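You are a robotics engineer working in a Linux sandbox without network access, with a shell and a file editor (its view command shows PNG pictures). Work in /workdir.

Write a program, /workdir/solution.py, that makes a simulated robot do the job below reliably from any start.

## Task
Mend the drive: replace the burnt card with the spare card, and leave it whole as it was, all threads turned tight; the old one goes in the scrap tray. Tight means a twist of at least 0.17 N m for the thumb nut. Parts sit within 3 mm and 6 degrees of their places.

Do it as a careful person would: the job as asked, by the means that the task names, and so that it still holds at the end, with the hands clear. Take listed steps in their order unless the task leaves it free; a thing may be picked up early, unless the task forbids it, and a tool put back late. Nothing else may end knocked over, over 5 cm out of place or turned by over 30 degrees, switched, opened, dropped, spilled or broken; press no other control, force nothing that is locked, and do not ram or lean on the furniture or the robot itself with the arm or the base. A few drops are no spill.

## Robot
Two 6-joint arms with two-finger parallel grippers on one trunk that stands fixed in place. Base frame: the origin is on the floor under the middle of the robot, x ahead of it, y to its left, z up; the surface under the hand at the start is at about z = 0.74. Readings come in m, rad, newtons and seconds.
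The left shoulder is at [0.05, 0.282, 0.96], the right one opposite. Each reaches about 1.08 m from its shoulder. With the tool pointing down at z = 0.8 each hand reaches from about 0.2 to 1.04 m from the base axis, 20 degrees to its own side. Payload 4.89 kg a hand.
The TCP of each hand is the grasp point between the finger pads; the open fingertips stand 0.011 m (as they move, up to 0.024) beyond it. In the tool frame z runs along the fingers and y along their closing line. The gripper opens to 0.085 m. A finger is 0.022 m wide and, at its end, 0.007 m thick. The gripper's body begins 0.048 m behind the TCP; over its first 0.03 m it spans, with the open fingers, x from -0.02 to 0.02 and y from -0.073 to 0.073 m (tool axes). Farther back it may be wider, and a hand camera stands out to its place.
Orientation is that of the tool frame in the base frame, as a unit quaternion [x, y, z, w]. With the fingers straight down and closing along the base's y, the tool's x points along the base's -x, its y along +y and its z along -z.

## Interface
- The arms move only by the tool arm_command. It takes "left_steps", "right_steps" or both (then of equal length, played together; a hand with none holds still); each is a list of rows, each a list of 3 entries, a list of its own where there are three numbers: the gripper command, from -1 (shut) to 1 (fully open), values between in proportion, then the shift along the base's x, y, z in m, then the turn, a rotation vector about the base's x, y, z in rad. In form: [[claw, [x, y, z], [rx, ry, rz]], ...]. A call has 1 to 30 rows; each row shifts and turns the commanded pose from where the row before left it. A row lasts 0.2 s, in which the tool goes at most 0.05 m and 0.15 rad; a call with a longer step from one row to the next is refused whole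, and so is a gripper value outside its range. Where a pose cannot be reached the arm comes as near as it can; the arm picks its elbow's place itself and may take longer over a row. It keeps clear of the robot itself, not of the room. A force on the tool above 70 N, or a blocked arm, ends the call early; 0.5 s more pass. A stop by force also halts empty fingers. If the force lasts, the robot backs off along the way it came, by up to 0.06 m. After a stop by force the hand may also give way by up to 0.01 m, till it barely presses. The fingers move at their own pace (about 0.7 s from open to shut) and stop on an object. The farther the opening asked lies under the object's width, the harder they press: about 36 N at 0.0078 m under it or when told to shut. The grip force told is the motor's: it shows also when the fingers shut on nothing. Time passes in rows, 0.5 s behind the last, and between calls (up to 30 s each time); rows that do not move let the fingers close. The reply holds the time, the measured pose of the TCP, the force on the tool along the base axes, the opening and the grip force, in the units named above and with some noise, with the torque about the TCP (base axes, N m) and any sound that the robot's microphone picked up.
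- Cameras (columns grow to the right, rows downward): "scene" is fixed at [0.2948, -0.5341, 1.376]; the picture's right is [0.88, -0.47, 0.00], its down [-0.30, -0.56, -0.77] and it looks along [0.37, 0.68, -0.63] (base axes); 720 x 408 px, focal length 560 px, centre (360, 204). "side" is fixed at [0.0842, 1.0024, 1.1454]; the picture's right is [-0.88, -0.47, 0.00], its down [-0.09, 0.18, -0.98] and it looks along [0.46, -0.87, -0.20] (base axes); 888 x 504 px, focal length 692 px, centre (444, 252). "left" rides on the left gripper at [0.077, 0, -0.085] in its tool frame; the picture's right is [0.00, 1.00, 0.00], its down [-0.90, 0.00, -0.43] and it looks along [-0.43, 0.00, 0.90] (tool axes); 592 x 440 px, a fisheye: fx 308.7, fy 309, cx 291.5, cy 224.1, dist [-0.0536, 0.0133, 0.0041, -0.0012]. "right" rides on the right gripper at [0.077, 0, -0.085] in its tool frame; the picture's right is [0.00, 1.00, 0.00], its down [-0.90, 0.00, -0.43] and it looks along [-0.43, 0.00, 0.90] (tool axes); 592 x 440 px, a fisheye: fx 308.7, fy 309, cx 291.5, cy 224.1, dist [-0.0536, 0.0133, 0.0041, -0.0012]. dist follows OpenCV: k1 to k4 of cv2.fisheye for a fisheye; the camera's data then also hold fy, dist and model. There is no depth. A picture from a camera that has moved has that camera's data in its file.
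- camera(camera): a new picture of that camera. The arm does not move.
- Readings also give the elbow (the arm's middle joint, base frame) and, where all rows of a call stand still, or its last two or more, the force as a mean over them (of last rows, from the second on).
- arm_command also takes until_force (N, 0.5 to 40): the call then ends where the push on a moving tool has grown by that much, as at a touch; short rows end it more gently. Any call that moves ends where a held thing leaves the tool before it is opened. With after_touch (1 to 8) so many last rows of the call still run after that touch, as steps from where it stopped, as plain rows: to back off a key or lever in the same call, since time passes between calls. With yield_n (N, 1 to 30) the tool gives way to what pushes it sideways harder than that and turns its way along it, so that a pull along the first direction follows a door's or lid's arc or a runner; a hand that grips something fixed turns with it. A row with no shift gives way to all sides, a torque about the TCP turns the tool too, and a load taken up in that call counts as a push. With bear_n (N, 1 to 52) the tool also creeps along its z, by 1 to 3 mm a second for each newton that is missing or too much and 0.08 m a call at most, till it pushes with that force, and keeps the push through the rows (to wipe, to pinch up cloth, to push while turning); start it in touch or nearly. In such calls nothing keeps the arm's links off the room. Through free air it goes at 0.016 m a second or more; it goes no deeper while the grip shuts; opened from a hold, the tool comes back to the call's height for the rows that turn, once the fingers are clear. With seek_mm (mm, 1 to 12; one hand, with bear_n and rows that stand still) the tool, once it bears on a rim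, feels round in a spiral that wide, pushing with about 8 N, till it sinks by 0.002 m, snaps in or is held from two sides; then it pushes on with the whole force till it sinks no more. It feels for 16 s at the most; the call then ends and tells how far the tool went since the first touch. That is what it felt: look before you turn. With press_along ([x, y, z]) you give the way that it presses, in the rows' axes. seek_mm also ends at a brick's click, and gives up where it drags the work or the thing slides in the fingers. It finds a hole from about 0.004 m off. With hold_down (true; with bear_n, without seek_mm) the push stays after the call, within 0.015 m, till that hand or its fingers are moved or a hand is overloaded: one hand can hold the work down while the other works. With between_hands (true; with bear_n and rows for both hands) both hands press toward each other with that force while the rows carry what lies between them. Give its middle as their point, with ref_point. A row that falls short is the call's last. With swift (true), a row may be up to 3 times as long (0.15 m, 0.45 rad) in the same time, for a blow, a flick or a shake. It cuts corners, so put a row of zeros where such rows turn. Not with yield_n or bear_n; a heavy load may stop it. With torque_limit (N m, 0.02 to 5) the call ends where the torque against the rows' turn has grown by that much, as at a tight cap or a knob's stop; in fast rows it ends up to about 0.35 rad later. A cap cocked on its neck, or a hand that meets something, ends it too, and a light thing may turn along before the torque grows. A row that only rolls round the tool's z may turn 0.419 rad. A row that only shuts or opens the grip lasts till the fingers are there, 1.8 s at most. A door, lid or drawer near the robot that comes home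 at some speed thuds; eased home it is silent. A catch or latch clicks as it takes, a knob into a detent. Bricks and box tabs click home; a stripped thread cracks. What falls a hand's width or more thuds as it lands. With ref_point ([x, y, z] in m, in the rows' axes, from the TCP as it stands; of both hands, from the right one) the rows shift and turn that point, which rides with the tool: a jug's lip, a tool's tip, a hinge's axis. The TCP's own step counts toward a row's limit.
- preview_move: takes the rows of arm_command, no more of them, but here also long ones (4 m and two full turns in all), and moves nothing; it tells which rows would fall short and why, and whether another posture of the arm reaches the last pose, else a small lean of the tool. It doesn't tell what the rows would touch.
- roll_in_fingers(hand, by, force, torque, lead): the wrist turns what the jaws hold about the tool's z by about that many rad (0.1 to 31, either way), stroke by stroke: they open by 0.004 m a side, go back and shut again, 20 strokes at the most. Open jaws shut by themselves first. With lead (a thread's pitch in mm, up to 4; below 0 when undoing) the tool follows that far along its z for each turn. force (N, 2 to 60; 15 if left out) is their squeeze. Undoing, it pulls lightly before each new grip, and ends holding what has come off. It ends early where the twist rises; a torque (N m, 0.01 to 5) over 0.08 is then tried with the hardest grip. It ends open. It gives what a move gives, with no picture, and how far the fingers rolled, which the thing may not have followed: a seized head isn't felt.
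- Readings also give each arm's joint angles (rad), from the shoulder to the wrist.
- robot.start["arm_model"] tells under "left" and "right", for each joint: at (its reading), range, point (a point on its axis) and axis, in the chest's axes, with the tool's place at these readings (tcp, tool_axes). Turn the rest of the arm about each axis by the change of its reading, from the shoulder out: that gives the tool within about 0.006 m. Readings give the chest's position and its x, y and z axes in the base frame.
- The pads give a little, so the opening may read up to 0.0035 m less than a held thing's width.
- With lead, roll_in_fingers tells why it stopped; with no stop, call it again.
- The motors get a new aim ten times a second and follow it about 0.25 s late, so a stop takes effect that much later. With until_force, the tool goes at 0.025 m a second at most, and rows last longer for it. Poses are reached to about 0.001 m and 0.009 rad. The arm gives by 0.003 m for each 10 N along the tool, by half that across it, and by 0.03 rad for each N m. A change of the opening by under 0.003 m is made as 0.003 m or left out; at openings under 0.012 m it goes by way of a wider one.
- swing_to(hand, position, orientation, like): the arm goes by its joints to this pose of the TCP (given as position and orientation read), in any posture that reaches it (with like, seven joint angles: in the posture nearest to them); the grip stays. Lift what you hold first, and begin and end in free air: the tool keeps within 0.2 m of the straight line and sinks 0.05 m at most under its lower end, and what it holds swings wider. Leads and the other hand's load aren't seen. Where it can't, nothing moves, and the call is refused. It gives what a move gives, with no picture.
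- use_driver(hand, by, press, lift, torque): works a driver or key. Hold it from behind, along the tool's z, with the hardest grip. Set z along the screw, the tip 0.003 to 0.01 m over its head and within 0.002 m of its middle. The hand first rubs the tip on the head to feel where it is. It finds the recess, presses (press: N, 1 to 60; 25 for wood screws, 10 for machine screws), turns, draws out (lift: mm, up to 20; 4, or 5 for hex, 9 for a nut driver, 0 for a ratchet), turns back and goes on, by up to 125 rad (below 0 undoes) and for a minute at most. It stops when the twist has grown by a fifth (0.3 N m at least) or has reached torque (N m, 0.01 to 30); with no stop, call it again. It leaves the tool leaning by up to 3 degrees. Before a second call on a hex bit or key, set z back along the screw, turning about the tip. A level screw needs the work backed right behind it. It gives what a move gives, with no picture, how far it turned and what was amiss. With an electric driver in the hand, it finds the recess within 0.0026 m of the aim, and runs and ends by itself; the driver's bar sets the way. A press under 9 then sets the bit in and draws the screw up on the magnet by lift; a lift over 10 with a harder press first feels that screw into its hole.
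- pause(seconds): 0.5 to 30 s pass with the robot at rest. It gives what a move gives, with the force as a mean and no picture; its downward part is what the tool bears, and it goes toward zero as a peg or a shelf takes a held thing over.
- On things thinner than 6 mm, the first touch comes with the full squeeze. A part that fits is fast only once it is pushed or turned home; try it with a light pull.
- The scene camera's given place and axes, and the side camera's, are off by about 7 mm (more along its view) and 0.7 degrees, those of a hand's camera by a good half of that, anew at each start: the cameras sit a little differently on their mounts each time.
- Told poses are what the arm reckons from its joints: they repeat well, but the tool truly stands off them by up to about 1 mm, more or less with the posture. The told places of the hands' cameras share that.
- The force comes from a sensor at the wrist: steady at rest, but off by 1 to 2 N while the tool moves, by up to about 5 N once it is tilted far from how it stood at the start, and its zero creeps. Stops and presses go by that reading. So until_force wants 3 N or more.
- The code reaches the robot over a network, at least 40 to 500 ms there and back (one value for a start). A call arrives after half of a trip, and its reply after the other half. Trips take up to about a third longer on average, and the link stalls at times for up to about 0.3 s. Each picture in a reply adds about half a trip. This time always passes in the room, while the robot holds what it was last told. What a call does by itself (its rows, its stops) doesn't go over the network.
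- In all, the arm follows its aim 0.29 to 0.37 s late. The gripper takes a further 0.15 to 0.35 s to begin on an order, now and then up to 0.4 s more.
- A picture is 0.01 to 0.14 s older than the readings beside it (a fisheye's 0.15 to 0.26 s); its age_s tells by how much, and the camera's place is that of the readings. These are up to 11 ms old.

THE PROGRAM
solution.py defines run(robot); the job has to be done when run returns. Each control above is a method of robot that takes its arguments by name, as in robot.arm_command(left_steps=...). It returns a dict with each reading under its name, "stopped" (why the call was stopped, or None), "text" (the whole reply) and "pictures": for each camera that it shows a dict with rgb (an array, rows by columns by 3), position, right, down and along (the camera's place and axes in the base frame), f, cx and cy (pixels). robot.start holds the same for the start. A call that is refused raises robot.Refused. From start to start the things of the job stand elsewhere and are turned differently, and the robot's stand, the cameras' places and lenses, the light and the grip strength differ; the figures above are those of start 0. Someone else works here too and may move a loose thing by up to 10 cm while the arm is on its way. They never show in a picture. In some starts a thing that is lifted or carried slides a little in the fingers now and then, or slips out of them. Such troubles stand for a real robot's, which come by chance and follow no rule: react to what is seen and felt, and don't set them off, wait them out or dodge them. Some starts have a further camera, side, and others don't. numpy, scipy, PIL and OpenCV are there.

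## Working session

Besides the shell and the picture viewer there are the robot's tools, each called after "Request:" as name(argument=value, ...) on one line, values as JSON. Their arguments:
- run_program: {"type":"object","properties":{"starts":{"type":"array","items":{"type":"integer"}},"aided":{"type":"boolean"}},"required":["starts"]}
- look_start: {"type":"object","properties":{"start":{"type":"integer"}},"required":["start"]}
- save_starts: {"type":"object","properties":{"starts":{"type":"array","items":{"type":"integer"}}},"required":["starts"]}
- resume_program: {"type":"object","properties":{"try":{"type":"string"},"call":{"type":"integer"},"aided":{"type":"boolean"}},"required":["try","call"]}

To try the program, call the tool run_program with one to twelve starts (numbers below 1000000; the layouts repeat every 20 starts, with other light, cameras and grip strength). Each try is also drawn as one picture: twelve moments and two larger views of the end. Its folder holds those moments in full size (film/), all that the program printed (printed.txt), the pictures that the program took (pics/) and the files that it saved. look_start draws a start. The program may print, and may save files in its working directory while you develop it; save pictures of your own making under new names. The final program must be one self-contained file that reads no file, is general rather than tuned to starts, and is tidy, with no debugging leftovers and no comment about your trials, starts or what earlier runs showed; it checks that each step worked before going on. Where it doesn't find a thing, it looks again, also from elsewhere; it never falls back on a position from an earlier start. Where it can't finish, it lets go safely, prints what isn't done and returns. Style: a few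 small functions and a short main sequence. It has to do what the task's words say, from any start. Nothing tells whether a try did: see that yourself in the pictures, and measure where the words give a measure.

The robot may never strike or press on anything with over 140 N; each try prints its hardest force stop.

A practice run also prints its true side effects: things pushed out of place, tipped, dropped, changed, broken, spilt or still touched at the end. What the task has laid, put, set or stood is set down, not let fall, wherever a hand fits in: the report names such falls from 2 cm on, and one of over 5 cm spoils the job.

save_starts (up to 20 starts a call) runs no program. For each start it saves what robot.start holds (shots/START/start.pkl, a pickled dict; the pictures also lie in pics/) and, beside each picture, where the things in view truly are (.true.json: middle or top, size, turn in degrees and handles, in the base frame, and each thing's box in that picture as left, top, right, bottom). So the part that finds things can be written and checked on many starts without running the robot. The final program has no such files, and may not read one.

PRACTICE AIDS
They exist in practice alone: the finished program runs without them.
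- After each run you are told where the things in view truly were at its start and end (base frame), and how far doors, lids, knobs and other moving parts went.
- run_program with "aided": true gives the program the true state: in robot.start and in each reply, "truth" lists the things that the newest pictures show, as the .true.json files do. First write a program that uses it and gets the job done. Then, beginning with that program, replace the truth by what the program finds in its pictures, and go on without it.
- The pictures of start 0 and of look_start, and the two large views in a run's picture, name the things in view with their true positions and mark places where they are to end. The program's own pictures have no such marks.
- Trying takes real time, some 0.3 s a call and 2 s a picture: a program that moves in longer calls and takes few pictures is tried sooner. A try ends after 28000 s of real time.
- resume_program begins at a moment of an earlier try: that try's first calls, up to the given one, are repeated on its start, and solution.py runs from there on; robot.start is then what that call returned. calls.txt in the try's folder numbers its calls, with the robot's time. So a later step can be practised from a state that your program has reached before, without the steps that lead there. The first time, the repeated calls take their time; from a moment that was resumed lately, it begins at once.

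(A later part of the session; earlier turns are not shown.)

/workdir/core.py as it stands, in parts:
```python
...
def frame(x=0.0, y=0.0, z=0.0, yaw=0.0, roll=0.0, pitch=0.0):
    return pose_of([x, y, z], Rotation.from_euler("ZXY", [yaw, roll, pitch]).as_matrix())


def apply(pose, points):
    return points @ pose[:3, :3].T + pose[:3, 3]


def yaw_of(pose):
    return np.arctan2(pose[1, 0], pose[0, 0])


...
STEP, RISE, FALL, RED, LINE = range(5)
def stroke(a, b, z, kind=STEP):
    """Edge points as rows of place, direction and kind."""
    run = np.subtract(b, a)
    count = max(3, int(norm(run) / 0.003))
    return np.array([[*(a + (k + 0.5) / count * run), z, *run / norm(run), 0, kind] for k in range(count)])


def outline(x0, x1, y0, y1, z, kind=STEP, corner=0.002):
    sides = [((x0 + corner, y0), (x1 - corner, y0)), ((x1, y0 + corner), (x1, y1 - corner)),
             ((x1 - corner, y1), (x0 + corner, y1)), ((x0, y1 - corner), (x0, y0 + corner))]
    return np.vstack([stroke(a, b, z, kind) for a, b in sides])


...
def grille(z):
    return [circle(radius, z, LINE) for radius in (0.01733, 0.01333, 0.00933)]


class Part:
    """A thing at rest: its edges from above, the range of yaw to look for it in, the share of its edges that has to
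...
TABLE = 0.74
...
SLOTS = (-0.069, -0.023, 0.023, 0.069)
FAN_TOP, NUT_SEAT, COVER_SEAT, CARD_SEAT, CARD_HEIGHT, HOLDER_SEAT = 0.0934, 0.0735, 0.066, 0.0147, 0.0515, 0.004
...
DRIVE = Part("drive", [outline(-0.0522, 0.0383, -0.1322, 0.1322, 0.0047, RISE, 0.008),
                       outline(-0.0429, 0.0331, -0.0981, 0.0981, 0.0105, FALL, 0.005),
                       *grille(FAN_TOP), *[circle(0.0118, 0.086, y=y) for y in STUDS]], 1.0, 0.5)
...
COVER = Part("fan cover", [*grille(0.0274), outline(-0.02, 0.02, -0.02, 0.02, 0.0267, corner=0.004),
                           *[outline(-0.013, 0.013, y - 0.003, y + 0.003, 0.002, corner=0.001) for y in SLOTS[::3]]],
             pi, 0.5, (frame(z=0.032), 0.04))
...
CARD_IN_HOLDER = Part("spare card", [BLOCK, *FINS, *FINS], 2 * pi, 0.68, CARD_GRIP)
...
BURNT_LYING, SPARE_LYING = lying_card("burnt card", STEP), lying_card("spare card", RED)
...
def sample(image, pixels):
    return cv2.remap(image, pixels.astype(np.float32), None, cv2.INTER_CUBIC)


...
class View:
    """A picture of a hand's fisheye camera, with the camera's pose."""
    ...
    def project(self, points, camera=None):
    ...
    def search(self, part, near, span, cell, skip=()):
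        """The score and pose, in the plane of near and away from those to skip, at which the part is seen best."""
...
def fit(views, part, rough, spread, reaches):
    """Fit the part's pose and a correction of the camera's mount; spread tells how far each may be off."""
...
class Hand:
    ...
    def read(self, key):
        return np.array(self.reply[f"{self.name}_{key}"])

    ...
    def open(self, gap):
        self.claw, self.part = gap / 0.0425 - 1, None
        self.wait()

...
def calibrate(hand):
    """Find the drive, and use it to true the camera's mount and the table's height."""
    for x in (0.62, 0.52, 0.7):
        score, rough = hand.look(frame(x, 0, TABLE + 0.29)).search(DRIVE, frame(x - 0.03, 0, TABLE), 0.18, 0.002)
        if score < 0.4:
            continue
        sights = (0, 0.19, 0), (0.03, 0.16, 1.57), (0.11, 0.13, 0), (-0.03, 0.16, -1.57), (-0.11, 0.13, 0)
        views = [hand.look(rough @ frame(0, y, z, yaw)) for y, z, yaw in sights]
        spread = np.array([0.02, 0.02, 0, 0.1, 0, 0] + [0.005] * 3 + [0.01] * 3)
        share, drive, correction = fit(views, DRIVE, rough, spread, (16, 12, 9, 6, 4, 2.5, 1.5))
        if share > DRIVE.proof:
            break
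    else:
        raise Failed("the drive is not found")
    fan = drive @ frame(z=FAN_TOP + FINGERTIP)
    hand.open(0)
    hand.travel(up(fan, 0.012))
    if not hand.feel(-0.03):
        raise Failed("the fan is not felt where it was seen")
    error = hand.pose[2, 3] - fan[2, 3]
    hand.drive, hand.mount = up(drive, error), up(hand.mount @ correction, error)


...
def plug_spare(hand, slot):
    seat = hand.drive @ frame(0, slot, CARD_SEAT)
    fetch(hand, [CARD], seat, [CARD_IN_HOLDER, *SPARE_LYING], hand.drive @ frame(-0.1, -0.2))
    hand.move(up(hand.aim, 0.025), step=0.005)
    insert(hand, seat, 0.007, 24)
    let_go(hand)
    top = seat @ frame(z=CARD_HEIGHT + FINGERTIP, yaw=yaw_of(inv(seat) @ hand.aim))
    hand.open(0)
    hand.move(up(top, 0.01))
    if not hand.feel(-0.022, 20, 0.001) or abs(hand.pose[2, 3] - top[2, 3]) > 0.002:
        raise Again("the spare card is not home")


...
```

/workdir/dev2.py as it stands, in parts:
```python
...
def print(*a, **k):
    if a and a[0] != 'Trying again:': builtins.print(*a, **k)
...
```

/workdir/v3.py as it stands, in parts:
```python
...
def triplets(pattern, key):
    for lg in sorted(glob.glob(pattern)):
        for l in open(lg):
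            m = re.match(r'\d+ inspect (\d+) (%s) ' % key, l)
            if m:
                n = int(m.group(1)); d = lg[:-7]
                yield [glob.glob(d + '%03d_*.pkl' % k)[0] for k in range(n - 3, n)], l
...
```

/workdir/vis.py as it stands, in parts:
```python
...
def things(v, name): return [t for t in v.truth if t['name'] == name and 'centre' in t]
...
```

Request:
run_program(starts=[175,176,114,166], aided=true)

```text
start 175: the program ran to its end; ended at 1017 s after 527 calls; force stops 0; side effects: none; picture: runs/046_start175/film.png
truly, at the start (base frame, m): fan cover middle [0.609, -0.1, 0.82], turned -90.0 degrees; red card middle [0.604, -0.031, 0.78], turned -90.0 degrees; red card middle [0.604, -0.077, 0.78], turned -90.0 degrees; red card middle [0.604, -0.123, 0.78], turned -90.0 degrees; spare card middle [0.645, -0.333, 0.77], turned -127.0 degrees; thumb nut middle [0.609, 0.01, 0.82], turned -90.0 degrees; thumb nut middle [0.609, -0.21, 0.82], turned -90.0 degrees; burnt card middle [0.604, -0.169, 0.78], turned -90.0 degrees; scrap tray top [0.594, 0.13, 0.744], turned -90.0 degrees; card holder middle [0.649, -0.336, 0.751], turned -127.0 degrees; scrap tray middle [0.594, 0.13, 0.754], turned -90.0 degrees; leaflet middle [0.842, 0.007, 0.873], turned -87.0 degrees
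truly, at the end (base frame, m): fan cover middle [0.609, -0.099, 0.82], turned -90.0 degrees; red card middle [0.604, -0.031, 0.78], turned -90.0 degrees; red card middle [0.604, -0.077, 0.78], turned -90.0 degrees; red card middle [0.604, -0.123, 0.78], turned -90.0 degrees; spare card middle [0.603, -0.169, 0.78], turned -90.0 degrees; thumb nut middle [0.609, 0.01, 0.82], turned 180.0 degrees; thumb nut middle [0.609, -0.21, 0.82], turned -175.0 degrees; burnt card middle [0.594, 0.137, 0.75], turned -173.0 degrees; scrap tray top [0.594, 0.13, 0.744], turned -90.0 degrees; card holder middle [0.649, -0.336, 0.751], turned -127.0 degrees
done 1017 []

start 176: the program ran to its end; ended at 1210 s after 547 calls; force stops 0; side effects: none; picture: runs/046_start176/film.png
truly, at the start (base frame, m): fan cover middle [0.609, -0.05, 0.82], turned -90.0 degrees; red card middle [0.604, 0.019, 0.78], turned -90.0 degrees; red card middle [0.604, -0.027, 0.78], turned -90.0 degrees; red card middle [0.604, -0.073, 0.78], turned -90.0 degrees; spare card middle [0.703, -0.127, 0.77], turned -97.0 degrees; thumb nut middle [0.609, 0.06, 0.82], turned -90.0 degrees; thumb nut middle [0.609, -0.16, 0.82], turned -90.0 degrees; burnt card middle [0.604, -0.119, 0.78], turned -90.0 degrees; scrap tray top [0.584, 0.148, 0.744], turned -170.0 degrees; scrap tray middle [0.584, 0.148, 0.754], turned -170.0 degrees; leaflet middle [0.881, 0.059, 0.873], turned -95.0 degrees; card holder middle [0.708, -0.128, 0.751], turned -97.0 degrees
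truly, at the end (base frame, m): fan cover middle [0.609, -0.049, 0.82], turned -90.0 degrees; red card middle [0.604, 0.019, 0.78], turned -90.0 degrees; red card middle [0.604, -0.027, 0.78], turned -90.0 degrees; red card middle [0.604, -0.073, 0.78], turned -90.0 degrees; spare card middle [0.604, -0.119, 0.78], turned -90.0 degrees; thumb nut middle [0.609, 0.06, 0.82], turned -175.0 degrees; thumb nut middle [0.609, -0.16, 0.82], turned -177.0 degrees; burnt card middle [0.586, 0.15, 0.75], turned -179.0 degrees; scrap tray top [0.584, 0.148, 0.744], turned -170.0 degrees; scrap tray middle [0.584, 0.148, 0.754], turned -170.0 degrees
done 1210 []

start 114: the program ran to its end; ended at 1377 s after 667 calls; force stops 0; side effects: none; picture: runs/046_start114/film.png
truly, at the start (base frame, m): fan cover middle [0.609, 0.0, 0.82], turned -90.0 degrees; red card middle [0.604, 0.069, 0.78], turned -90.0 degrees; red card middle [0.604, 0.023, 0.78], turned -90.0 degrees; red card middle [0.604, -0.023, 0.78], turned -90.0 degrees; spare card middle [0.607, -0.192, 0.77], turned -121.0 degrees; thumb nut middle [0.609, 0.11, 0.82], turned -90.0 degrees; thumb nut middle [0.609, -0.11, 0.82], turned -90.0 degrees; burnt card middle [0.604, -0.069, 0.78], turned -90.0 degrees; scrap tray top [0.631, 0.204, 0.744], turned -32.0 degrees; card holder middle [0.612, -0.195, 0.751], turned -121.0 degrees; scrap tray middle [0.631, 0.204, 0.754], turned -32.0 degrees; leaflet middle [0.878, 0.001, 0.873], turned -91.0 degrees
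truly, at the end (base frame, m): fan cover middle [0.609, 0.001, 0.82], turned -90.0 degrees; red card middle [0.604, 0.069, 0.78], turned -90.0 degrees; red card middle [0.604, 0.023, 0.78], turned -90.0 degrees; red card middle [0.604, -0.023, 0.78], turned -90.0 degrees; spare card middle [0.604, -0.068, 0.78], turned -90.0 degrees; thumb nut middle [0.609, 0.11, 0.82], turned -99.0 degrees; thumb nut middle [0.609, -0.11, 0.82], turned -163.0 degrees; burnt card middle [0.632, 0.212, 0.75], turned -178.0 degrees; scrap tray top [0.631, 0.204, 0.744], turned -32.0 degrees; card holder middle [0.612, -0.195, 0.751], turned -121.0 degrees; scrap tray middle [0.631, 0.204, 0.754], turned -32.0 degrees
Trying again: the thumb nut slipped out of the fingers.
Trying again: the fan cover does not go onto its seat.
Trying again: the thumb nut slipped out of the fingers.
Trying again: the thumb nut had to be set upright.
done 1377 ['262 the thumb nut slipped out of the fingers', '794 the fan cover does not go onto its seat', '1087 the thumb nut slipped out of the fingers', '1204 the thumb nut had to be set upright']

start 166: the program ran to its end; ended at 1726 s after 651 calls; force stops 0; side effects: none; picture: runs/046_start166/film.png
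truly, at the start (base frame, m): fan cover middle [0.609, 0.0, 0.82], turned -90.0 degrees; red card middle [0.604, 0.069, 0.78], turned -90.0 degrees; red card middle [0.604, 0.023, 0.78], turned -90.0 degrees; red card middle [0.604, -0.023, 0.78], turned -90.0 degrees; spare card middle [0.72, -0.182, 0.77], turned -66.0 degrees; thumb nut middle [0.609, 0.11, 0.82], turned -90.0 degrees; thumb nut middle [0.609, -0.11, 0.82], turned -90.0 degrees; burnt card middle [0.604, -0.069, 0.78], turned -90.0 degrees; scrap tray top [0.594, 0.23, 0.744], turned -90.0 degrees; scrap tray middle [0.594, 0.23, 0.754], turned -90.0 degrees; card holder middle [0.725, -0.18, 0.751], turned -66.0 degrees
truly, at the end (base frame, m): fan cover middle [0.437, -0.003, 0.753], turned -90.0 degrees; red card middle [0.604, 0.069, 0.78], turned -90.0 degrees; red card middle [0.604, 0.023, 0.78], turned -90.0 degrees; red card middle [0.604, -0.023, 0.78], turned -90.0 degrees; spare card middle [0.72, -0.182, 0.77], turned -66.0 degrees; thumb nut middle [0.503, 0.108, 0.746], turned 110.0 degrees; thumb nut middle [0.51, -0.1, 0.746], turned -168.0 degrees; burnt card middle [0.593, 0.237, 0.75], turned -178.0 degrees; scrap tray top [0.594, 0.23, 0.744], turned -90.0 degrees; card holder middle [0.725, -0.18, 0.751], turned -66.0 degrees; scrap tray middle [0.594, 0.23, 0.754], turned -90.0 degrees; leaflet middle [0.922, -0.034, 0.873], turned -84.0 degrees
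Trying again: the thumb nut slipped out of the fingers.
Trying again: something is in the way of the right hand.
Trying again: something is in the way of the right hand.
Not done: Failed('the spare card is not found') 1725 ['287 the thumb nut slipped out of the fingers', '605 something is in the way of the right hand', '771 something is in the way of the right hand']
```

```bash
cd /workdir && cp core_v4.py solution.py; for s in 175 176 114 166; do echo == $s; grep -E "calibrated|COVER|OVER|cover|EVENT|insert|rejected" runs/046_start$s/log.txt | grep -v search | cut -c1-230; done
```

```text
== 175
44 calibrated [ 607.7 -100.2  739.5] -0.0004 0.83 2.4
92 calibrated [ 609.2 -100.1  740.4] -0.0017 0.81 2.3
434 inspect 24 COVER [ 609.2 -100.1  806.4] -0.6 tilt 0 0.81 9.4 ('fan cover', [0.609, -0.1, 0.82], -90.0, 0)
618     insert [24] True [ -4.8 -69.5  60.3] [2.2 0.1 3.2]
620     insert [3] True [ -4.6 -69.6  60.4] [2.4 0.6 2.4]
620 inserted spare card [ 0.3 -0.2 -0.5  1.4  1.4  1.7]
657 inspect 39 COVER [ 439.1 -100.   740.4] 0.7 tilt 0 0.86 9.5 ('fan cover', [0.439, -0.1, 0.753], -90.0, 0)
683 OVER [ 0.61 -0.1   0.81] -0.0017 believed [608.3 -99.5 840.2] true ([0.608, -0.099, 0.853], -90.0, 0) gap 0.04
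690     insert [6] True [ 0.1  0.8 98.1] [ 2.3 -0.4  0.7]
690 inserted fan cover [-0.2  0.9  0.6  4.  -0.   1.7]
742     insert [6] True [  -0.2 -110.   105.1] [ 2.3 -0.3  2. ]
742 inserted thumb nut [-0.2 -0.1  4.5 -4.  -4.   5.7]
904     insert [6] True [ -0.2 110.  105. ] [2.4 0.1 1.8]
904 inserted thumb nut [-0.4  0.2  4.9  6.   2.   3.7]
== 176
54 calibrated [608.7 -49.7 739.8] 0.0012 0.81 3.2
110 calibrated [608.9 -49.8 739.8] 0.0001 0.77 2.2
496 inspect 24 COVER [609.  -50.  805.8] -0.6 tilt 0 0.81 9.2 ('fan cover', [0.609, -0.05, 0.82], -90.0, 0)
656 rejected 35 spare card0.04 [439.5 -55.3 754. ] 90.1 tilt 1 0.5 53.2 ('fan cover', [0.439, -0.05, 0.753], -90.0, 0)
766     insert [24] True [ -4.8 -69.1  59.7] [0.7 0.  2.5]
768     insert [3] True [ -4.8 -69.2  59.7] [ 0.8 -0.2  0.6]
768 inserted spare card [ 0.2  0.  -0.4 -2.8 -0.  -1.5]
809 inspect 44 COVER [439.  -49.8 739.8] 1.2 tilt 0 0.83 7.3 ('fan cover', [0.439, -0.05, 0.753], -90.0, 0)
836 OVER [ 0.61 -0.05  0.81] 0.0001 believed [608.1 -49.5 839.8] true ([0.609, -0.05, 0.854], -90.0, 0) gap 0.04
844     insert [6] True [-0.5  0.6 97.8] [ 0.8 -0.3  1.1]
844 inserted fan cover [-0.6  0.6  0.4  2.   4.   3.9]
902     insert [6] True [  -0.6 -110.1  105.2] [0.9 0.1 1.4]
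902 inserted thumb nut [ 0.  -0.1  5.   2.  -4.   1.9]
1081     insert [6] True [ -0.2 109.8 105.1] [1.5 0.5 1. ]
1081 inserted thumb nut [ 0.1 -0.3  4.9 -2.  -0.  -0.1]
== 114
50 calibrated [608.3   0.5 739.8] 0.0022 0.77 3.1
104 calibrated [609.    0.7 739.5] 0.0014 0.77 2.5
262 EVENT 262 the thumb nut slipped out of the fingers
519 inspect 29 COVER [609.2   0.4 805.5] -0.8 tilt 0 0.8 9.4 ('fan cover', [0.609, 0.0, 0.82], -90.0, 0)
713     insert [24] True [ -4.7 -69.1  59.6] [-0.9  0.2  0.8]
716     insert [3] True [ -4.7 -69.2  59.6] [-0.8  0.2 -1.2]
716 inserted spare card [ 0.2  0.2 -0.7 -1.4  1.4  1.5]
755 inspect 44 COVER [438.2   0.6 739.5] -0.2 tilt 0 0.8 8.2 ('fan cover', [0.438, 0.0, 0.753], -89.0, 0)
781 OVER [0.61 0.   0.81] 0.0014 believed [608.5   0.2 840.1] true ([0.608, 0.0, 0.854], -89.0, 0) gap 0.0405
786     insert [6] True [ -1.1  -0.6 117.9] [-0.4  0.5  0. ]
793     insert [8, 4, [0, 0, -1]] True [ -2.8  -2.7 108. ] [-1.   0.1  0.9]
794     insert [6] True [ -2.8  -2.7 108. ] [-0.9  0.7  0. ]
794 EVENT 794 the fan cover does not go onto its seat
844 inspect 50 COVER [409.5 -98.9 739.5] 1.3 tilt 0 0.82 6.8 ('fan cover', [0.409, -0.099, 0.753], -90.0, 0)
870 OVER [0.61 0.   0.81] 0.0014 believed [609.    1.3 839.7] true ([0.609, 0.001, 0.854], -90.0, 0) gap 0.0399
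878     insert [6] True [-0.3  0.4 98.4] [-1.4  0.6  2.1]
878 inserted fan cover [ 0.1  0.5  0.5  2.  -2.   2.6]
933     insert [6] True [   0.4 -110.3  105.5] [-0.7  0.6  0.2]
933 inserted thumb nut [-0.2 -0.3  4.6 -0.   2.  -1.4]
1087 EVENT 1087 the thumb nut slipped out of the fingers
1204 EVENT 1204 the thumb nut had to be set upright
1260     insert [6] True [  0.  109.9 104.9] [-1.1  0.5  0.8]
1260 inserted thumb nut [-0.1 -0.1  4.6  0.  -2.  -1.4]
== 166
54 calibrated [608.9   0.2 739.7] 0.001 0.82 2.6
113 calibrated [606.9  -1.7 739.9] 0.0012 0.64 2.9
287 EVENT 287 the thumb nut slipped out of the fingers
386 rejected 25 NUT_ON_RIM [605.2 116.5 823.7] -177.7 tilt 4 0.59 19.7 ('thumb nut', [0.609, 0.11, 0.82], -90.0, 0)
431 rejected 29 NUT_ON_RIM [620.2  87.  740.1] 179.2 tilt 16 0.58 26.1 ('thumb nut', [0.609, 0.11, 0.82], -90.0, 0)
476 rejected 32 NUT_ON_RIM [606.   67.6 738. ] 92.1 tilt 17 0.6 30.2 ('thumb nut', [0.609, 0.11, 0.82], -90.0, 0)
542 rejected 38 NUT_ON_RIM [624.8 188.2 752.7] 0.0 tilt 14 0.56 26.4 ('scrap tray', [0.594, 0.23, 0.754], -90.0, 0)
605 EVENT 605 something is in the way of the right hand
650 rejected 48 NUT_ON_RIM [ 705.8 -171.5  739.4] -67.8 tilt 29 0.61 24.6 ('card holder', [0.725, -0.18, 0.751], -66.0, 0)
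699 rejected 52 NUT_ON_RIM [621.3 196.7 744.5] -5.5 tilt 12 0.59 22.0 ('scrap tray', [0.594, 0.23, 0.754], -90.0, 0)
771 EVENT 771 something is in the way of the right hand
991 inspect 63 COVER [608.3  -2.1 805.9] -0.4 tilt 2 0.51 7.8 ('fan cover', [0.609, 0.0, 0.82], -90.0, 0)
1152 rejected 74 CARD_IN_HOLDER [435.3 -11.3 739.5] -0.8 tilt 1 0.45 38.7 ('fan cover', [0.437, -0.003, 0.753], -90.0, 0)
1201 rejected 77 CARD_IN_HOLDER [576.9 -53.3 740.8] 0.1 tilt 0 0.36 37.9 ('thumb nut', [0.51, -0.1, 0.746], -168.0, 180)
1260 rejected 81 CARD_IN_HOLDER [ 243.8 -358.3  751.1] 93.2 tilt 23 0.33 37.3 ('thumb nut', [0.51, -0.1, 0.746], -168.0, 180)
1319 rejected 85 CARD_IN_HOLDER [ 723.9 -182.4  741.3] 23.7 tilt 4 0.66 38.5 ('card holder', [0.725, -0.18, 0.751], -66.0, 0)
1395 rejected 91 CARD_IN_HOLDER [575.9 -94.5 741. ] 0.1 tilt 2 0.38 49.7 ('thumb nut', [0.51, -0.1, 0.746], -168.0, 180)
1444 rejected 94 spare card0.04 [ 625.4 -115.1  732.9] 90.8 tilt 6 0.38 57.1 ('thumb nut', [0.51, -0.1, 0.746], -168.0, 180)
1493 rejected 97 CARD_IN_HOLDER [578.5 -18.6 751.2] -170.5 tilt 25 0.52 35.4 ('thumb nut', [0.51, -0.1, 0.746], -168.0, 180)
1551 rejected 101 CARD_IN_HOLDER [597.5 246.7 744.1] -89.0 tilt 7 0.36 39.7 ('burnt card', [0.593, 0.237, 0.75], -178.0, 90)
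1618 rejected 106 spare card0.04 [572.6 109.5 733.5] 0.5 tilt 21 0.4 34.5 ('thumb nut', [0.503, 0.108, 0.746], 110.0, 0)
1676 rejected 110 CARD_IN_HOLDER [434.1 -39.8 741.6] -1.4 tilt 3 0.39 54.9 ('fan cover', [0.437, -0.003, 0.753], -90.0, 0)
1725 rejected 113 CARD_IN_HOLDER [590.7 -62.7 742. ] -179.8 tilt 2 0.39 55.4 ('thumb nut', [0.51, -0.1, 0.746], -168.0, 180)
```

```bash
cd /workdir && grep -h calibrated runs/0[2-4]*/log.txt | awk '{print $(NF-1)}' | sort | uniq -c | tr '\n' ';'; echo; head -12 runs/046_start166/log.txt; ls runs/046_start166/*calibrate*; cat show.py; cat v3.py | head -40; ls runs/*/*calibrate.pkl | wc -l
```

```text
      1 0.64;      1 0.71;      1 0.72;      2 0.74;      1 0.75;      1 0.76;      6 0.77;      3 0.78;      5 0.79;     19 0.8;     20 0.81;     27 0.82;     17 0.83;      6 0.84;
8 search 1 drive 0.63 [608.  -4.]
54     calibrate [3] True [  9.1  -0.4 117.1] [-0.1 -0.3  0.4]
54 calibrated [608.9   0.2 739.7] 0.001 0.82 2.6
67 search 7 drive 0.63 [602.  -6.]
113     calibrate [3] True [  6.6  -2.2 117.3] [ 0.2 -0.8  0.5]
113 calibrated [606.9  -1.7 739.9] 0.0012 0.64 2.9
140 inspect 16 NUT [ 606.3 -108.9  813.4] 4.3 tilt 0 0.56 5.4 ('thumb nut', [0.609, -0.11, 0.82], -90.0, 0)
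155     unscrew [6] True [  -0.5 -108.1  100.4] [ 0.3 -0.8  0. ]
167     unscrew [6] True [   1.  -109.5  100.4] [ 0.9 -0.1  0. ]
181     unscrew [6] True [   1.  -109.5  100.8] [ 3.7 -0.9 -0.1]
194     unscrew [6] True [   0.8 -109.7  101.5] [ 5.1 -4.4  0.3]
208     unscrew [6] True [   0.9 -109.6  101.4] [ 2.  -4.1  0.1]
runs/046_start166/000_l_calibrate.pkl
runs/046_start166/001_l_calibrate.pkl
runs/046_start166/002_l_calibrate.pkl
runs/046_start166/003_l_calibrate.pkl
runs/046_start166/004_l_calibrate.pkl
runs/046_start166/005_l_calibrate.pkl
runs/046_start166/006_r_calibrate.pkl
runs/046_start166/007_r_calibrate.pkl
runs/046_start166/008_r_calibrate.pkl
runs/046_start166/009_r_calibrate.pkl
runs/046_start166/010_r_calibrate.pkl
runs/046_start166/011_r_calibrate.pkl
import sys,pickle,cv2,numpy as np,glob
# show.py cols scale [crop] pkl-globs
cols=int(sys.argv[1]); sc=float(sys.argv[2]); fs=sys.argv[3:]; crop=None
if ',' in fs[0]: crop=list(map(int,fs[0].split(','))); fs=fs[1:]
ims=[]
for f in fs:
    i=pickle.load(open(f,'rb'))['pic']['rgb'][...,::-1].copy()
    if crop: i=i[crop[1]:crop[3],crop[0]:crop[2]]
    i=cv2.resize(i,None,fx=sc,fy=sc,interpolation=cv2.INTER_CUBIC if sc>1 else cv2.INTER_AREA)
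    cv2.putText(i,f[5:-4].replace('_start','/'),(4,14),0,0.45,(0,0,255),1); ims.append(i)
while len(ims)%cols: ims.append(np.zeros_like(ims[0]))
cv2.imwrite('/workdir/m.png',np.vstack([np.hstack(ims[i:i+cols]) for i in range(0,len(ims),cols)]))
from vis import *
from itertools import product
import re
from multiprocessing import Pool
cv2.setNumThreads(1)
def triplets(pattern, key):
    for lg in sorted(glob.glob(pattern)):
        for l in open(lg):
            m = re.match(r'\d+ inspect (\d+) (%s) ' % key, l)
            if m:
                n = int(m.group(1)); d = lg[:-7]
                yield [glob.glob(d + '%03d_*.pkl' % k)[0] for k in range(n - 3, n)], l
def fits(views, parts, guesses):
    for part, (view, plane) in product(parts, guesses):
        rough = view.search(part, plane, 0.02, 0.001)[1]
        for lean in (0, 0.1):
            share, pose, _ = fit(views, part, rough, np.array([0.005, 0.005, 0.005, 0.1, lean, lean] + [0] * 6), (5, 4, 2.5, 1.5))
            yield share, lean, part, pose
def tilt(p): return np.degrees(np.arccos(min(1, p[2, 2])))
if __name__ == '__main__':
    T = list(triplets('runs/0[12][1478]_start*/log.txt', 'NUT_UPTURNED')); print(len(T))
    U = list(triplets('runs/021_start4[478]/log.txt', 'NUT'))[::2]
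    for fs, l in T + U:
        views = [load(f) for f in fs]; t = min(things(views[-1], 'thumb nut'), key=lambda t: norm(np.array(t['centre'][:2]) - views[-1].hand_pose[:2, 3]))
        near = frame(*t['centre'][:2], views[0].table + (NUT_SEAT if t['centre'][2] > 0.8 else 0)); out = []
        for name, part in [('N', NUT)] + [(f'{r}{z}{k}', Part('u', [NUT_UPTURNED.edges, circle(r / 1000, z / 1000, k, count=20)], 0)) for r, z, k in ((6, 13, STEP), (6.5, 13, STEP), (7, 13, STEP), (6, 8, STEP), (6.5, 8, STEP), (7, 8, STEP))]:
            s, lean, _, pose = max(fits(views, [part], [(views[-1], near)]), key=lambda f: f[0] - f[1] / 2)
            out.append(f'{name}:{s:.2f}/{(pose[2,3]-near[2,3])*1000:.1f}')
        print(views[-1].name[:7], t['tilt'], t['centre'][2], *out)
1052
```

```bash
cd /workdir && python show.py 3 0.7 runs/046_start166/0{06,07,08,09,10,11}_r_calibrate.pkl
```

```text
(no output)
```

View /workdir/m.png

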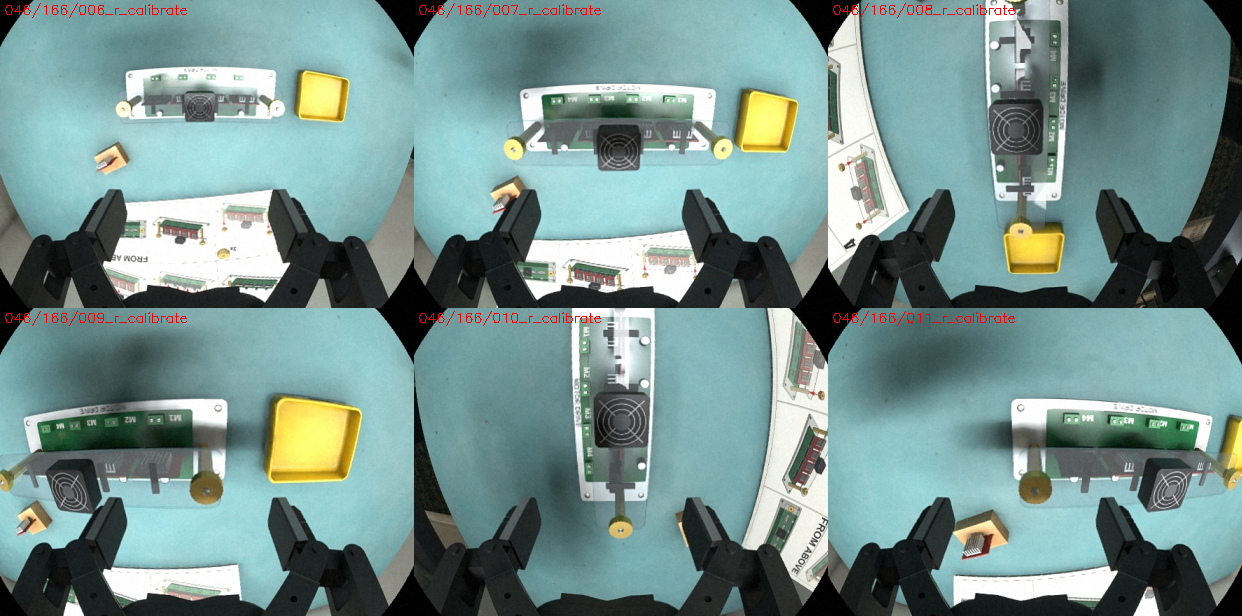

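```bash
cd /workdir && nproc && cat > y1.py <<'EOF'
import glob, pickle, sys, time
from core import *
from multiprocessing import Pool
cv2.setNumThreads(1)
SPREAD = np.array([0.02, 0.02, 0, 0.1, 0, 0] + [0.005] * 3 + [0.01] * 3)
def sets():
    for d in sorted(glob.glob('runs/0*_start*')):
        for h in 'lr':
            fs = sorted(glob.glob(f'{d}/*_{h}_calibrate.pkl'))
            if len(fs) == 6: yield fs
def load(fs):
    D = [pickle.load(open(f, 'rb')) for f in fs]
    views = [View(d['pic'], d['pose'] @ d['mount']) for d in D]
    T = [t for d in D for t in d['truth'] if t['name'] == 'fan cover' and 'centre' in t]
    true = np.array(T[0]['centre'][:2]) if T else None
    rough = views[0].search(DRIVE, frame(0.59, 0, TABLE), 0.18, 0.002)[1]
    return views[1:], rough, true
def one(fs):
    views, rough, true = load(fs)
    out = []
    for dx, dy in ((0, 0), (0.005, 0), (-0.005, 0), (0, 0.005), (0, -0.005)):
        s, p, c = fit(views, DRIVE, rough @ frame(dx, dy), SPREAD, (16, 12, 9, 6, 4, 2.5, 1.5))
        out.append((s, *((p[:2, 3] - true) * 1000)))
    return fs[0][5:-16], (rough[:2, 3] - true) * 1000, np.array(out)
if __name__ == '__main__':
    S = list(sets()); print(len(S))
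    with Pool() as pool: R = pool.map(one, S)
    pickle.dump(R, open('y1.pkl', 'wb'))
    np.set_printoptions(precision=2, suppress=True, linewidth=200)
    for name, r, o in R:
        if np.ptp(o[:, 0]) > 0.03 or o[:, 0].min() < 0.72 or abs(o[:, 1:]).max() > 1.5: print(name, r, o[:, 0], o[0, 1:], o[o[:, 0].argmax(), 1:])
    print('rough errors', np.percentile([norm(r) for _, r, _ in R], [50, 90, 100]))
    print('best shares', np.percentile([o[:, 0].max() for _, _, o in R], [0, 2, 10, 50]))
EOF
time python y1.py
```

```text
2
152
Still running in the background as job /tmp/bash_jobs.1000/10ed40d3e332 (pid 10401).
```

```bash
cat /tmp/bash_jobs.1000/10ed40d3e332/stdout /tmp/bash_jobs.1000/10ed40d3e332/stderr
```

```text
2
152
015_start0/000 [-5. 10.] [0.8  0.8  0.62 0.8  0.8 ] [-0.64 -0.38] [-0.64 -0.38]
015_start2/006 [-7. -4.] [0.75 0.75 0.55 0.75 0.75] [-0.18 -0.  ] [-0.18 -0.  ]
015_start9/000 [ 1. -6.] [0.65 0.65 0.65 0.65 0.65] [0.21 0.53] [0.21 0.53]
018_start0/000 [-5. 10.] [0.81 0.81 0.62 0.81 0.81] [-0.58 -0.39] [-0.58 -0.39]
021_start42/006 [-7. -8.] [0.74 0.74 0.57 0.74 0.58] [ 0.03 -0.34] [ 0.03 -0.34]
024_start53/000 [ 5. -6.] [0.83 0.64 0.83 0.83 0.83] [0.03 0.12] [0.03 0.12]
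024_start57/006 [ 1. -8.] [0.8  0.62 0.8  0.8  0.8 ] [-0.65  0.64] [-0.65  0.64]
028_start69/006 [-5.  6.] [0.82 0.82 0.63 0.82 0.82] [-0.13  0.33] [-0.13  0.33]
030_start63/000 [5. 6.] [0.81 0.62 0.81 0.81 0.81] [0.24 0.1 ] [0.24 0.1 ]
030_start69/006 [-5.  4.] [0.8  0.8  0.62 0.8  0.8 ] [-0.03  0.39] [-0.03  0.39]
030_start74/000 [ 9. -2.] [0.83 0.54 0.83 0.83 0.83] [-0.27 -0.13] [-0.27 -0.13]
030_start74/006 [ 5. -6.] [0.84 0.64 0.84 0.84 0.84] [-0.03 -0.23] [-0.03 -0.23]
030_start76/000 [ 7. -2.] [0.83 0.65 0.83 0.83 0.83] [-0.21  0.35] [-0.21  0.35]
031_start69/000 [-5.  4.] [0.82 0.82 0.65 0.82 0.82] [-0.04  0.28] [-0.04  0.28]
031_start77/000 [-3. -2.] [0.71 0.71 0.71 0.71 0.71] [-0.19  0.09] [-0.19  0.09]
046_start166/006 [-7. -6.] [0.64 0.8  0.62 0.8  0.63] [-2.12 -1.66] [0.12 0.38]
rough errors [ 3.61  7.81 11.18]
best shares [0.65 0.74 0.77 0.81]

real	15m36.534s
user	30m45.649s
sys	0m8.462s
```

```bash
cd /workdir && python - <<'EOF'
s = open('core.py').read()
def rep(a, b):
    global s
    assert s.count(a) == 1, (s.count(a), a)
    s = s.replace(a, b)
rep('''        share, drive, correction = fit(views, DRIVE, rough, spread, (16, 12, 9, 6, 4, 2.5, 1.5))
''', '''        fits = [fit(views, DRIVE, rough @ frame(*offset), spread, (16, 12, 9, 6, 4, 2.5, 1.5))
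                for offset in ((0, 0), (0.005, 0), (-0.005, 0), (0, 0.005), (0, -0.005))]
        share, drive, correction = max(fits, key=itemgetter(0))
''')
rep("[CARD_IN_HOLDER, *SPARE_LYING], hand.drive @ frame(-0.1, -0.2))", "[CARD_IN_HOLDER, *SPARE_LYING], hand.drive @ frame(-0.05, -0.2))")
open('core.py', 'w').write(s)
EOF
cat vis.py | head -40
cat > y2.py <<'EOF'
from vis import *
ims = []
for d, n in (('runs/046_start114', 44), ('runs/046_start176', 44), ('runs/046_start175', 39)):
    for k in (n - 3, n - 2, n - 1):
        v = load(glob.glob(d + '/%03d_*.pkl' % k)[0]); t = things(v, 'fan cover')[0]
        P = frame(*t['centre'][:2], v.table + 0.0075, np.radians(t['yaw'] + 90))
        g = apply(P, np.moveaxis(np.mgrid[-0.035:0.035:0.00025, -0.14:0.14:0.00025, :1][..., 0], 0, -1))
        ims.append(sample(v.rgb, v.project(g)).clip(0, 255).astype(np.uint8)[..., ::-1])
cv2.imwrite('m.png', np.vstack(ims[:6]))
EOF
python y2.py
```

```text
from core import *
import pickle, glob, time
np.set_printoptions(suppress=True, linewidth=200, precision=2)
def load(f):
    d = pickle.load(open(f, 'rb')); v = View(d['pic'], d['pose'] @ d['mount']); v.truth = d['truth']; v.d = d; v.name = f[5:-4]; v.hand_pose = d['pose']
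    v.table = TABLE if d['drive'] is None else d['drive'][2, 3]
    return v
def things(v, name): return [t for t in v.truth if t['name'] == name and 'centre' in t]
def sheet(ims, cols, name='m.png'):
    ims = list(ims)
    while len(ims) % cols: ims.append(np.zeros_like(ims[0]))
    cv2.imwrite(name, np.vstack([np.hstack(ims[i:i + cols]) for i in range(0, len(ims), cols)]))
def zoom(v, layers, centre, half, sc, text=None):
    c = np.round(v.project(np.array(centre, float))).astype(int)
    img = cv2.getRectSubPix(v.lens['rgb'][..., ::-1].copy(), (2 * half + 1, 2 * half + 1), tuple(map(float, c)))
    img = cv2.resize(img, None, fx=sc, fy=sc, interpolation=cv2.INTER_CUBIC)
    for model, pose in layers:
        for p in v.project(apply(pose, model[:, :3])):
            q = (p - c + half + 0.5) * sc - 0.5; cv2.circle(img, tuple(np.round(q).astype(int).tolist()), 1, (255, 0, 255), -1)
    cv2.putText(img, text or v.name.replace('_start', '/'), (2, 12), 0, 0.4, (0, 0, 255), 1)
    return img
```

View /workdir/m.png

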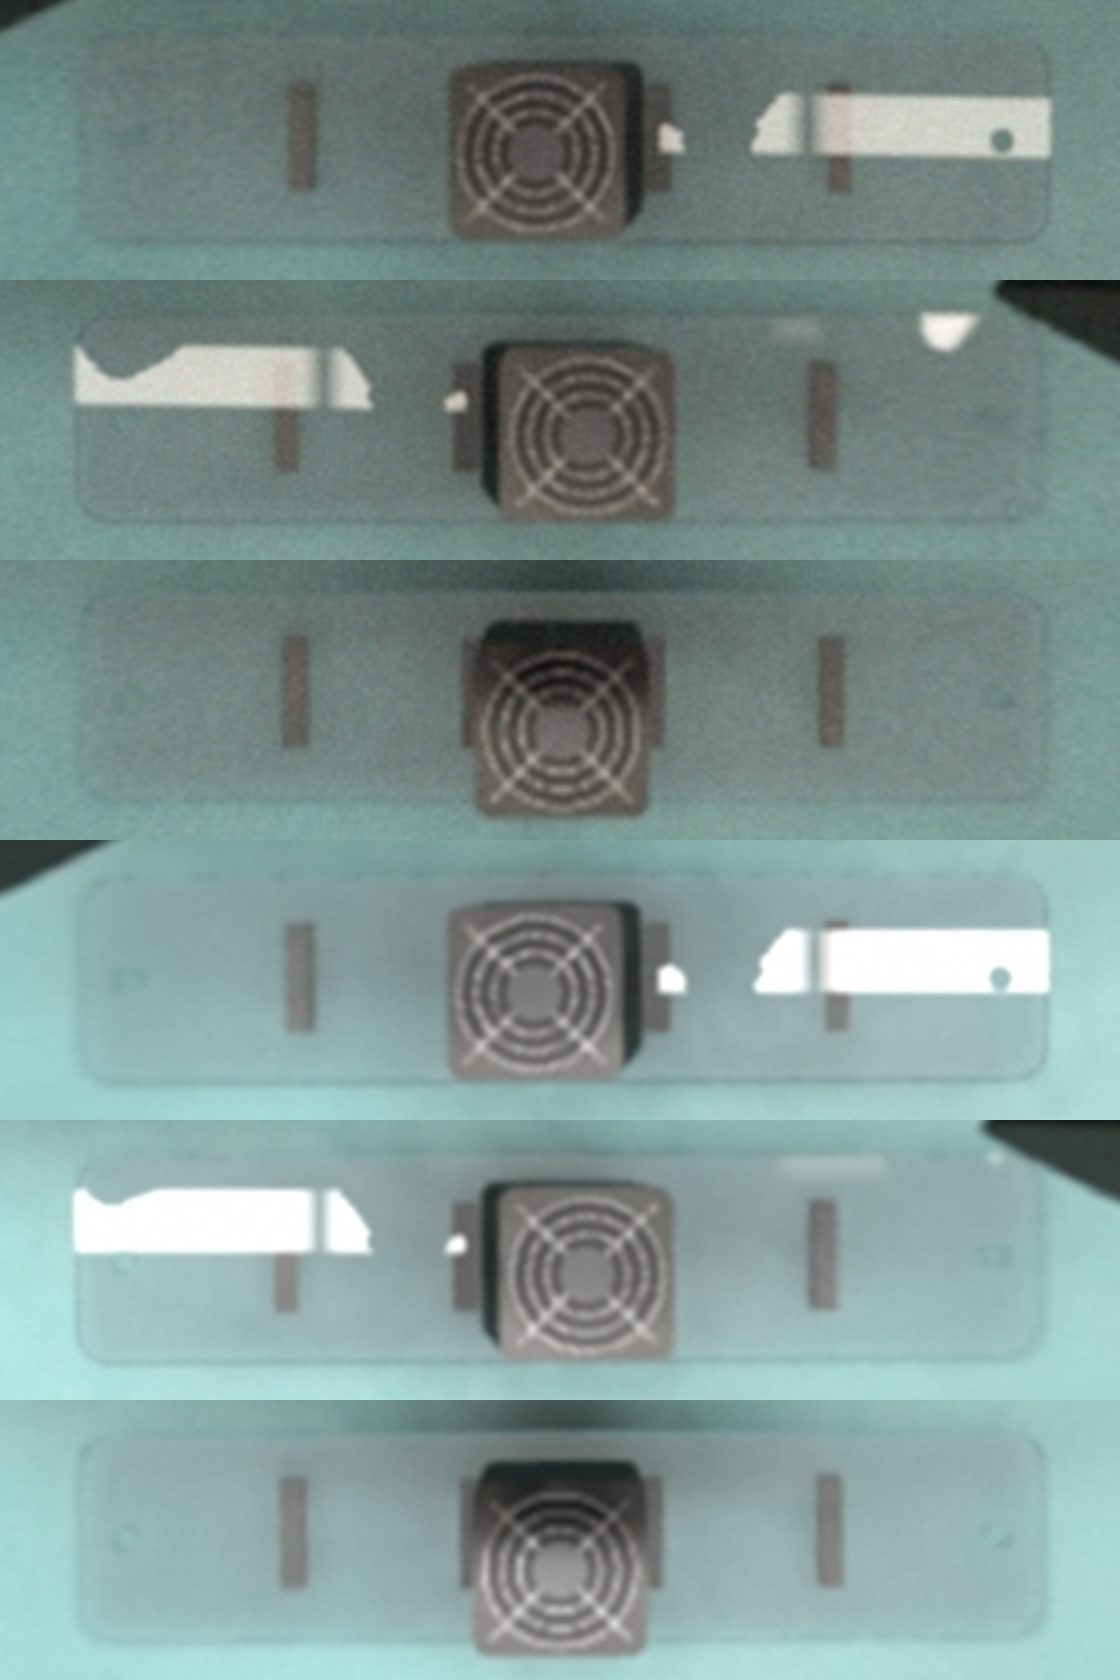

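```bash
cd /workdir && cat > y3.py <<'EOF'
from v3 import *
import core
rib = lambda z=0.002, h=0.013, w=0.003: [outline(-h, h, y - w, y + w, z, corner=0.001) for y in SLOTS[::3]]
base = [*grille(0.0274), outline(-0.02, 0.02, -0.02, 0.02, 0.0267, corner=0.004)]
def plate(z, kind=STEP, h=0.026): return [stroke((x, s * 0.04), (x, s * 0.112), z, kind) for x in (-h, h) for s in (1, -1)]
V = {'now': base + rib(), 'rib': base + rib(0.002, 0.014, 0.003), 'plate': base + rib() + plate(0.0075), 'both': base + rib(0.002, 0.014) + plate(0.006)}
V = {k: Part('c', v, pi, 0.5) for k, v in V.items()}
def one(job):
    fs, l = job
    views = [load(f) for f in fs]; T = things(views[-1], 'fan cover')
    if not T: return
    t = T[0]; near = frame(*t['centre'][:2], views[0].table + (COVER_SEAT if t['centre'][2] > 0.8 else 0), np.radians((t['yaw'] + 180) % 180 - 90))
    out = []
    for k, part in V.items():
        r = [fit(views, part, near @ frame(yaw=a), np.array([0.005, 0.005, 0.005, 0.1, 0, 0] + [0] * 6), (5, 4, 2.5, 1.5)) for a in (0, 0.03, -0.03)]
        out.append([(s, np.degrees(yaw_of(inv(near) @ p))) for s, p, _ in r])
    return views[-1].name, t['centre'][2] > 0.8, t['yaw'], l.split('tilt')[0].split()[-1], np.array(out)
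if __name__ == '__main__':
    T = list(triplets('runs/046_start*/log.txt', 'COVER')) + list(triplets('runs/02[1-4]_start*/log.txt', 'COVER'))[::3]; print(len(T))
    with Pool() as pool:
        for r in pool.imap(one, T):
            if r: print(r[0][:16], 'seat' if r[1] else 'park', r[2], 'run', r[3], ' | '.join('%s %.2f %s' % (k, o[0, 0], ' '.join('%+.1f' % y for y in o[:, 1])) for k, o in zip(V, r[4])), flush=True)
EOF
time timeout 550 python y3.py
```

```text
20
046_start114/028 seat -90.0 run -0.8 now 0.79 +0.9 +0.9 -0.8 | rib 0.82 +0.1 +0.1 +0.1 | plate 0.72 +0.0 +0.0 +0.0 | both 0.66 -0.3 +0.6 -0.3
046_start114/043 park -89.0 run -0.2 now 0.78 -1.2 +0.9 -1.2 | rib 0.82 -0.0 -0.0 -0.0 | plate 0.71 +0.0 +0.0 +0.0 | both 0.65 -0.1 +0.0 -0.1
046_start114/049 park -90.0 run 1.3 now 0.80 +1.3 +1.3 +1.3 | rib 0.81 +0.5 +0.5 +0.5 | plate 0.68 +0.4 +0.4 +0.4 | both 0.64 +0.5 +0.7 +0.3
046_start166/062 seat -90.0 run -0.4 now 0.35 +0.8 +0.9 -2.3 | rib 0.34 -0.2 +1.8 -0.2 | plate 0.38 -0.4 +1.5 -1.4 | both 0.36 -0.5 +0.7 -1.2
046_start175/023 seat -90.0 run -0.6 now 0.79 +0.6 +0.6 -0.6 | rib 0.83 -0.2 -0.2 -0.2 | plate 0.74 -0.2 -0.2 -0.2 | both 0.72 -0.0 -0.0 -0.6
046_start175/038 park -90.0 run 0.7 now 0.85 +0.7 +0.7 +0.7 | rib 0.88 +0.3 +0.3 +0.3 | plate 0.83 +0.3 +0.3 +0.3 | both 0.75 +0.4 +0.5 +0.4
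046_start176/023 seat -90.0 run -0.6 now 0.81 -0.6 -0.6 -0.6 | rib 0.84 -0.0 -0.0 -0.0 | plate 0.72 -0.0 -0.0 -0.0 | both 0.65 -0.2 -0.2 -0.4
046_start176/043 park -90.0 run 1.2 now 0.81 -0.6 +1.2 -0.6 | rib 0.84 +0.3 +0.3 +0.3 | plate 0.75 +0.2 +0.2 +0.2 | both 0.70 +0.6 +0.6 +0.6
021_start40/023_ seat -90.0 run -0.1 now 0.82 +0.1 +0.0 -0.9 | rib 0.84 -0.0 -0.0 -0.0 | plate 0.74 -0.1 -0.1 -0.1 | both 0.68 -0.3 +0.2 -0.4
021_start41/043_ park -91.0 run 0.1 now 0.83 +1.1 +1.1 +1.1 | rib 0.84 +0.2 +0.2 +0.2 | plate 0.78 +0.1 +0.1 +0.1 | both 0.68 +0.1 +0.1 +0.1
021_start43/023_ seat -90.0 run 0.6 now 0.81 +0.7 +0.7 -0.9 | rib 0.85 -0.0 -0.0 -0.0 | plate 0.74 -0.1 -0.1 -0.1 | both 0.71 +0.2 +0.2 -0.3
021_start44/044_ park -90.0 run 0.6 now 0.83 +0.6 +0.6 -1.2 | rib 0.87 -0.3 -0.3 -0.3 | plate 0.80 -0.2 -0.2 -0.2 | both 0.75 -0.0 -0.0 -0.1
021_start46/023_ seat -90.0 run 0.6 now 0.81 -0.7 +0.7 -0.6 | rib 0.87 +0.1 +0.1 +0.1 | plate 0.78 +0.1 +0.1 +0.1 | both 0.71 -0.1 +0.4 -0.1
021_start47/043_ park -90.0 run -1.2 now 0.85 +0.7 +0.7 -1.2 | rib 0.89 -0.1 -0.1 -0.1 | plate 0.80 -0.2 -0.2 -0.2 | both 0.74 -0.2 -0.2 -0.2
021_start48/048_ park -94.0 run -5.4 now 0.80 +0.8 +0.8 -1.3 | rib 0.85 -0.2 -0.2 -0.2 | plate 0.78 -0.1 -0.1 -0.1 | both 0.72 -0.1 -0.1 -0.1
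021_start50/023_ seat -90.0 run 0.1 now 0.82 +0.2 +0.1 +0.2 | rib 0.85 +0.0 +0.0 +0.0 | plate 0.77 -0.0 -0.0 -0.0 | both 0.70 +0.2 +0.3 -0.1
024_start50/023_ seat -90.0 run -0.2 now 0.84 -0.2 -0.1 -0.2 | rib 0.86 +0.1 +0.1 +0.1 | plate 0.78 -0.1 -0.1 -0.1 | both 0.70 +0.3 +0.3 +0.1
024_start52/066_ park -90.0 run -0.4 now 0.82 +0.6 +0.6 -1.3 | rib 0.86 -0.4 -0.4 -0.4 | plate 0.81 -0.4 -0.4 -0.4 | both 0.74 -0.5 -0.5 -0.5
024_start54/043_ park -91.0 run -1.0 now 0.82 +1.0 +1.0 +1.0 | rib 0.84 +0.1 +0.1 +0.1 | plate 0.77 +0.1 +0.1 +0.1 | both 0.72 +0.1 +0.1 +0.1
024_start57/023_ seat -90.0 run 0.8 now 0.80 +1.1 +1.1 -0.8 | rib 0.84 +0.2 +0.2 +0.2 | plate 0.76 +0.0 +0.0 +0.0 | both 0.71 +0.1 +0.2 +0.0
real	0m14.006s
user	0m27.305s
sys	0m0.134s
```

```bash
cd /workdir && sed -i 's/outline(-0.013, 0.013, y - 0.003, y + 0.003, 0.002, corner=0.001)/outline(-0.014, 0.014, y - 0.003, y + 0.003, 0.002, corner=0.001)/' core.py && diff core_v4.py core.py
echo drive search; grep -h "search [0-9]* drive" runs/0[2-4]*/log.txt | awk '{print $5}' | sort -n | head -12 | tr '\n' ' '
for k in NUT NUT_UPTURNED COVER CARD_IN_HOLDER TRAY CARD HOLDER; do echo; echo -n "$k n=$(grep -h "inspect [0-9]* $k " runs/02[1-9]*/log.txt runs/0[34]*/log.txt | wc -l): "; grep -h "inspect [0-9]* $k " runs/02[1-9]*/log.txt runs/0[34]*/log.txt | sed 's/.*tilt [0-9]* //' | awk '{print $1}' | sort -n | head -10 | tr '\n' ' '; done
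echo; grep -h redness runs/0[2-4]*/log.txt | sed 's/.*\[//; s/\]//' | awk '{m=($2+$3+$4)/3; printf "%.2f\n", $1/m}' | sort -n | tail -4 | tr '\n' ' '
```

```text
150c150
<                            *[outline(-0.013, 0.013, y - 0.003, y + 0.003, 0.002, corner=0.001) for y in SLOTS[::3]]],
---
>                            *[outline(-0.014, 0.014, y - 0.003, y + 0.003, 0.002, corner=0.001) for y in SLOTS[::3]]],
388c388,390
<         share, drive, correction = fit(views, DRIVE, rough, spread, (16, 12, 9, 6, 4, 2.5, 1.5))
---
>         fits = [fit(views, DRIVE, rough @ frame(*offset), spread, (16, 12, 9, 6, 4, 2.5, 1.5))
>                 for offset in ((0, 0), (0.005, 0), (-0.005, 0), (0, 0.005), (0, -0.005))]
>         share, drive, correction = max(fits, key=itemgetter(0))
701c703
<     fetch(hand, [CARD], seat, [CARD_IN_HOLDER, *SPARE_LYING], hand.drive @ frame(-0.1, -0.2))
---
>     fetch(hand, [CARD], seat, [CARD_IN_HOLDER, *SPARE_LYING], hand.drive @ frame(-0.05, -0.2))
drive search
0.44 0.45 0.47 0.54 0.54 0.56 0.57 0.57 0.58 0.58 0.58 0.59 
NUT n=346: [0.73 [0.73 [0.76 [0.77 [0.77 [0.78 [0.78 [0.79 [0.8 [0.8 
NUT_UPTURNED n=47: [0.8 0.34 0.42 0.79 0.8 0.81 0.81 0.82 0.83 0.85 
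COVER n=127: [0.77 [0.77 [0.78 [0.79 [0.81 [0.81 [0.81 [0.81 [0.82 [0.82 
CARD_IN_HOLDER n=114: [0.53 [0.57 [0.72 [0.73 [0.77 [0.79 [0.91 [0.94 [0.94 [0.95 
TRAY n=74: [0.65 [0.65 [0.66 [0.68 [0.68 [0.69 [0.77 [0.82 [0.82 [0.84 
CARD n=4: [0.62 0.38 0.56 0.75 
HOLDER n=18: [0.98 [1. 0.39 0.41 0.43 0.43 0.72 0.91 0.97 0.97 
0.20 0.20 0.24 0.33 
```

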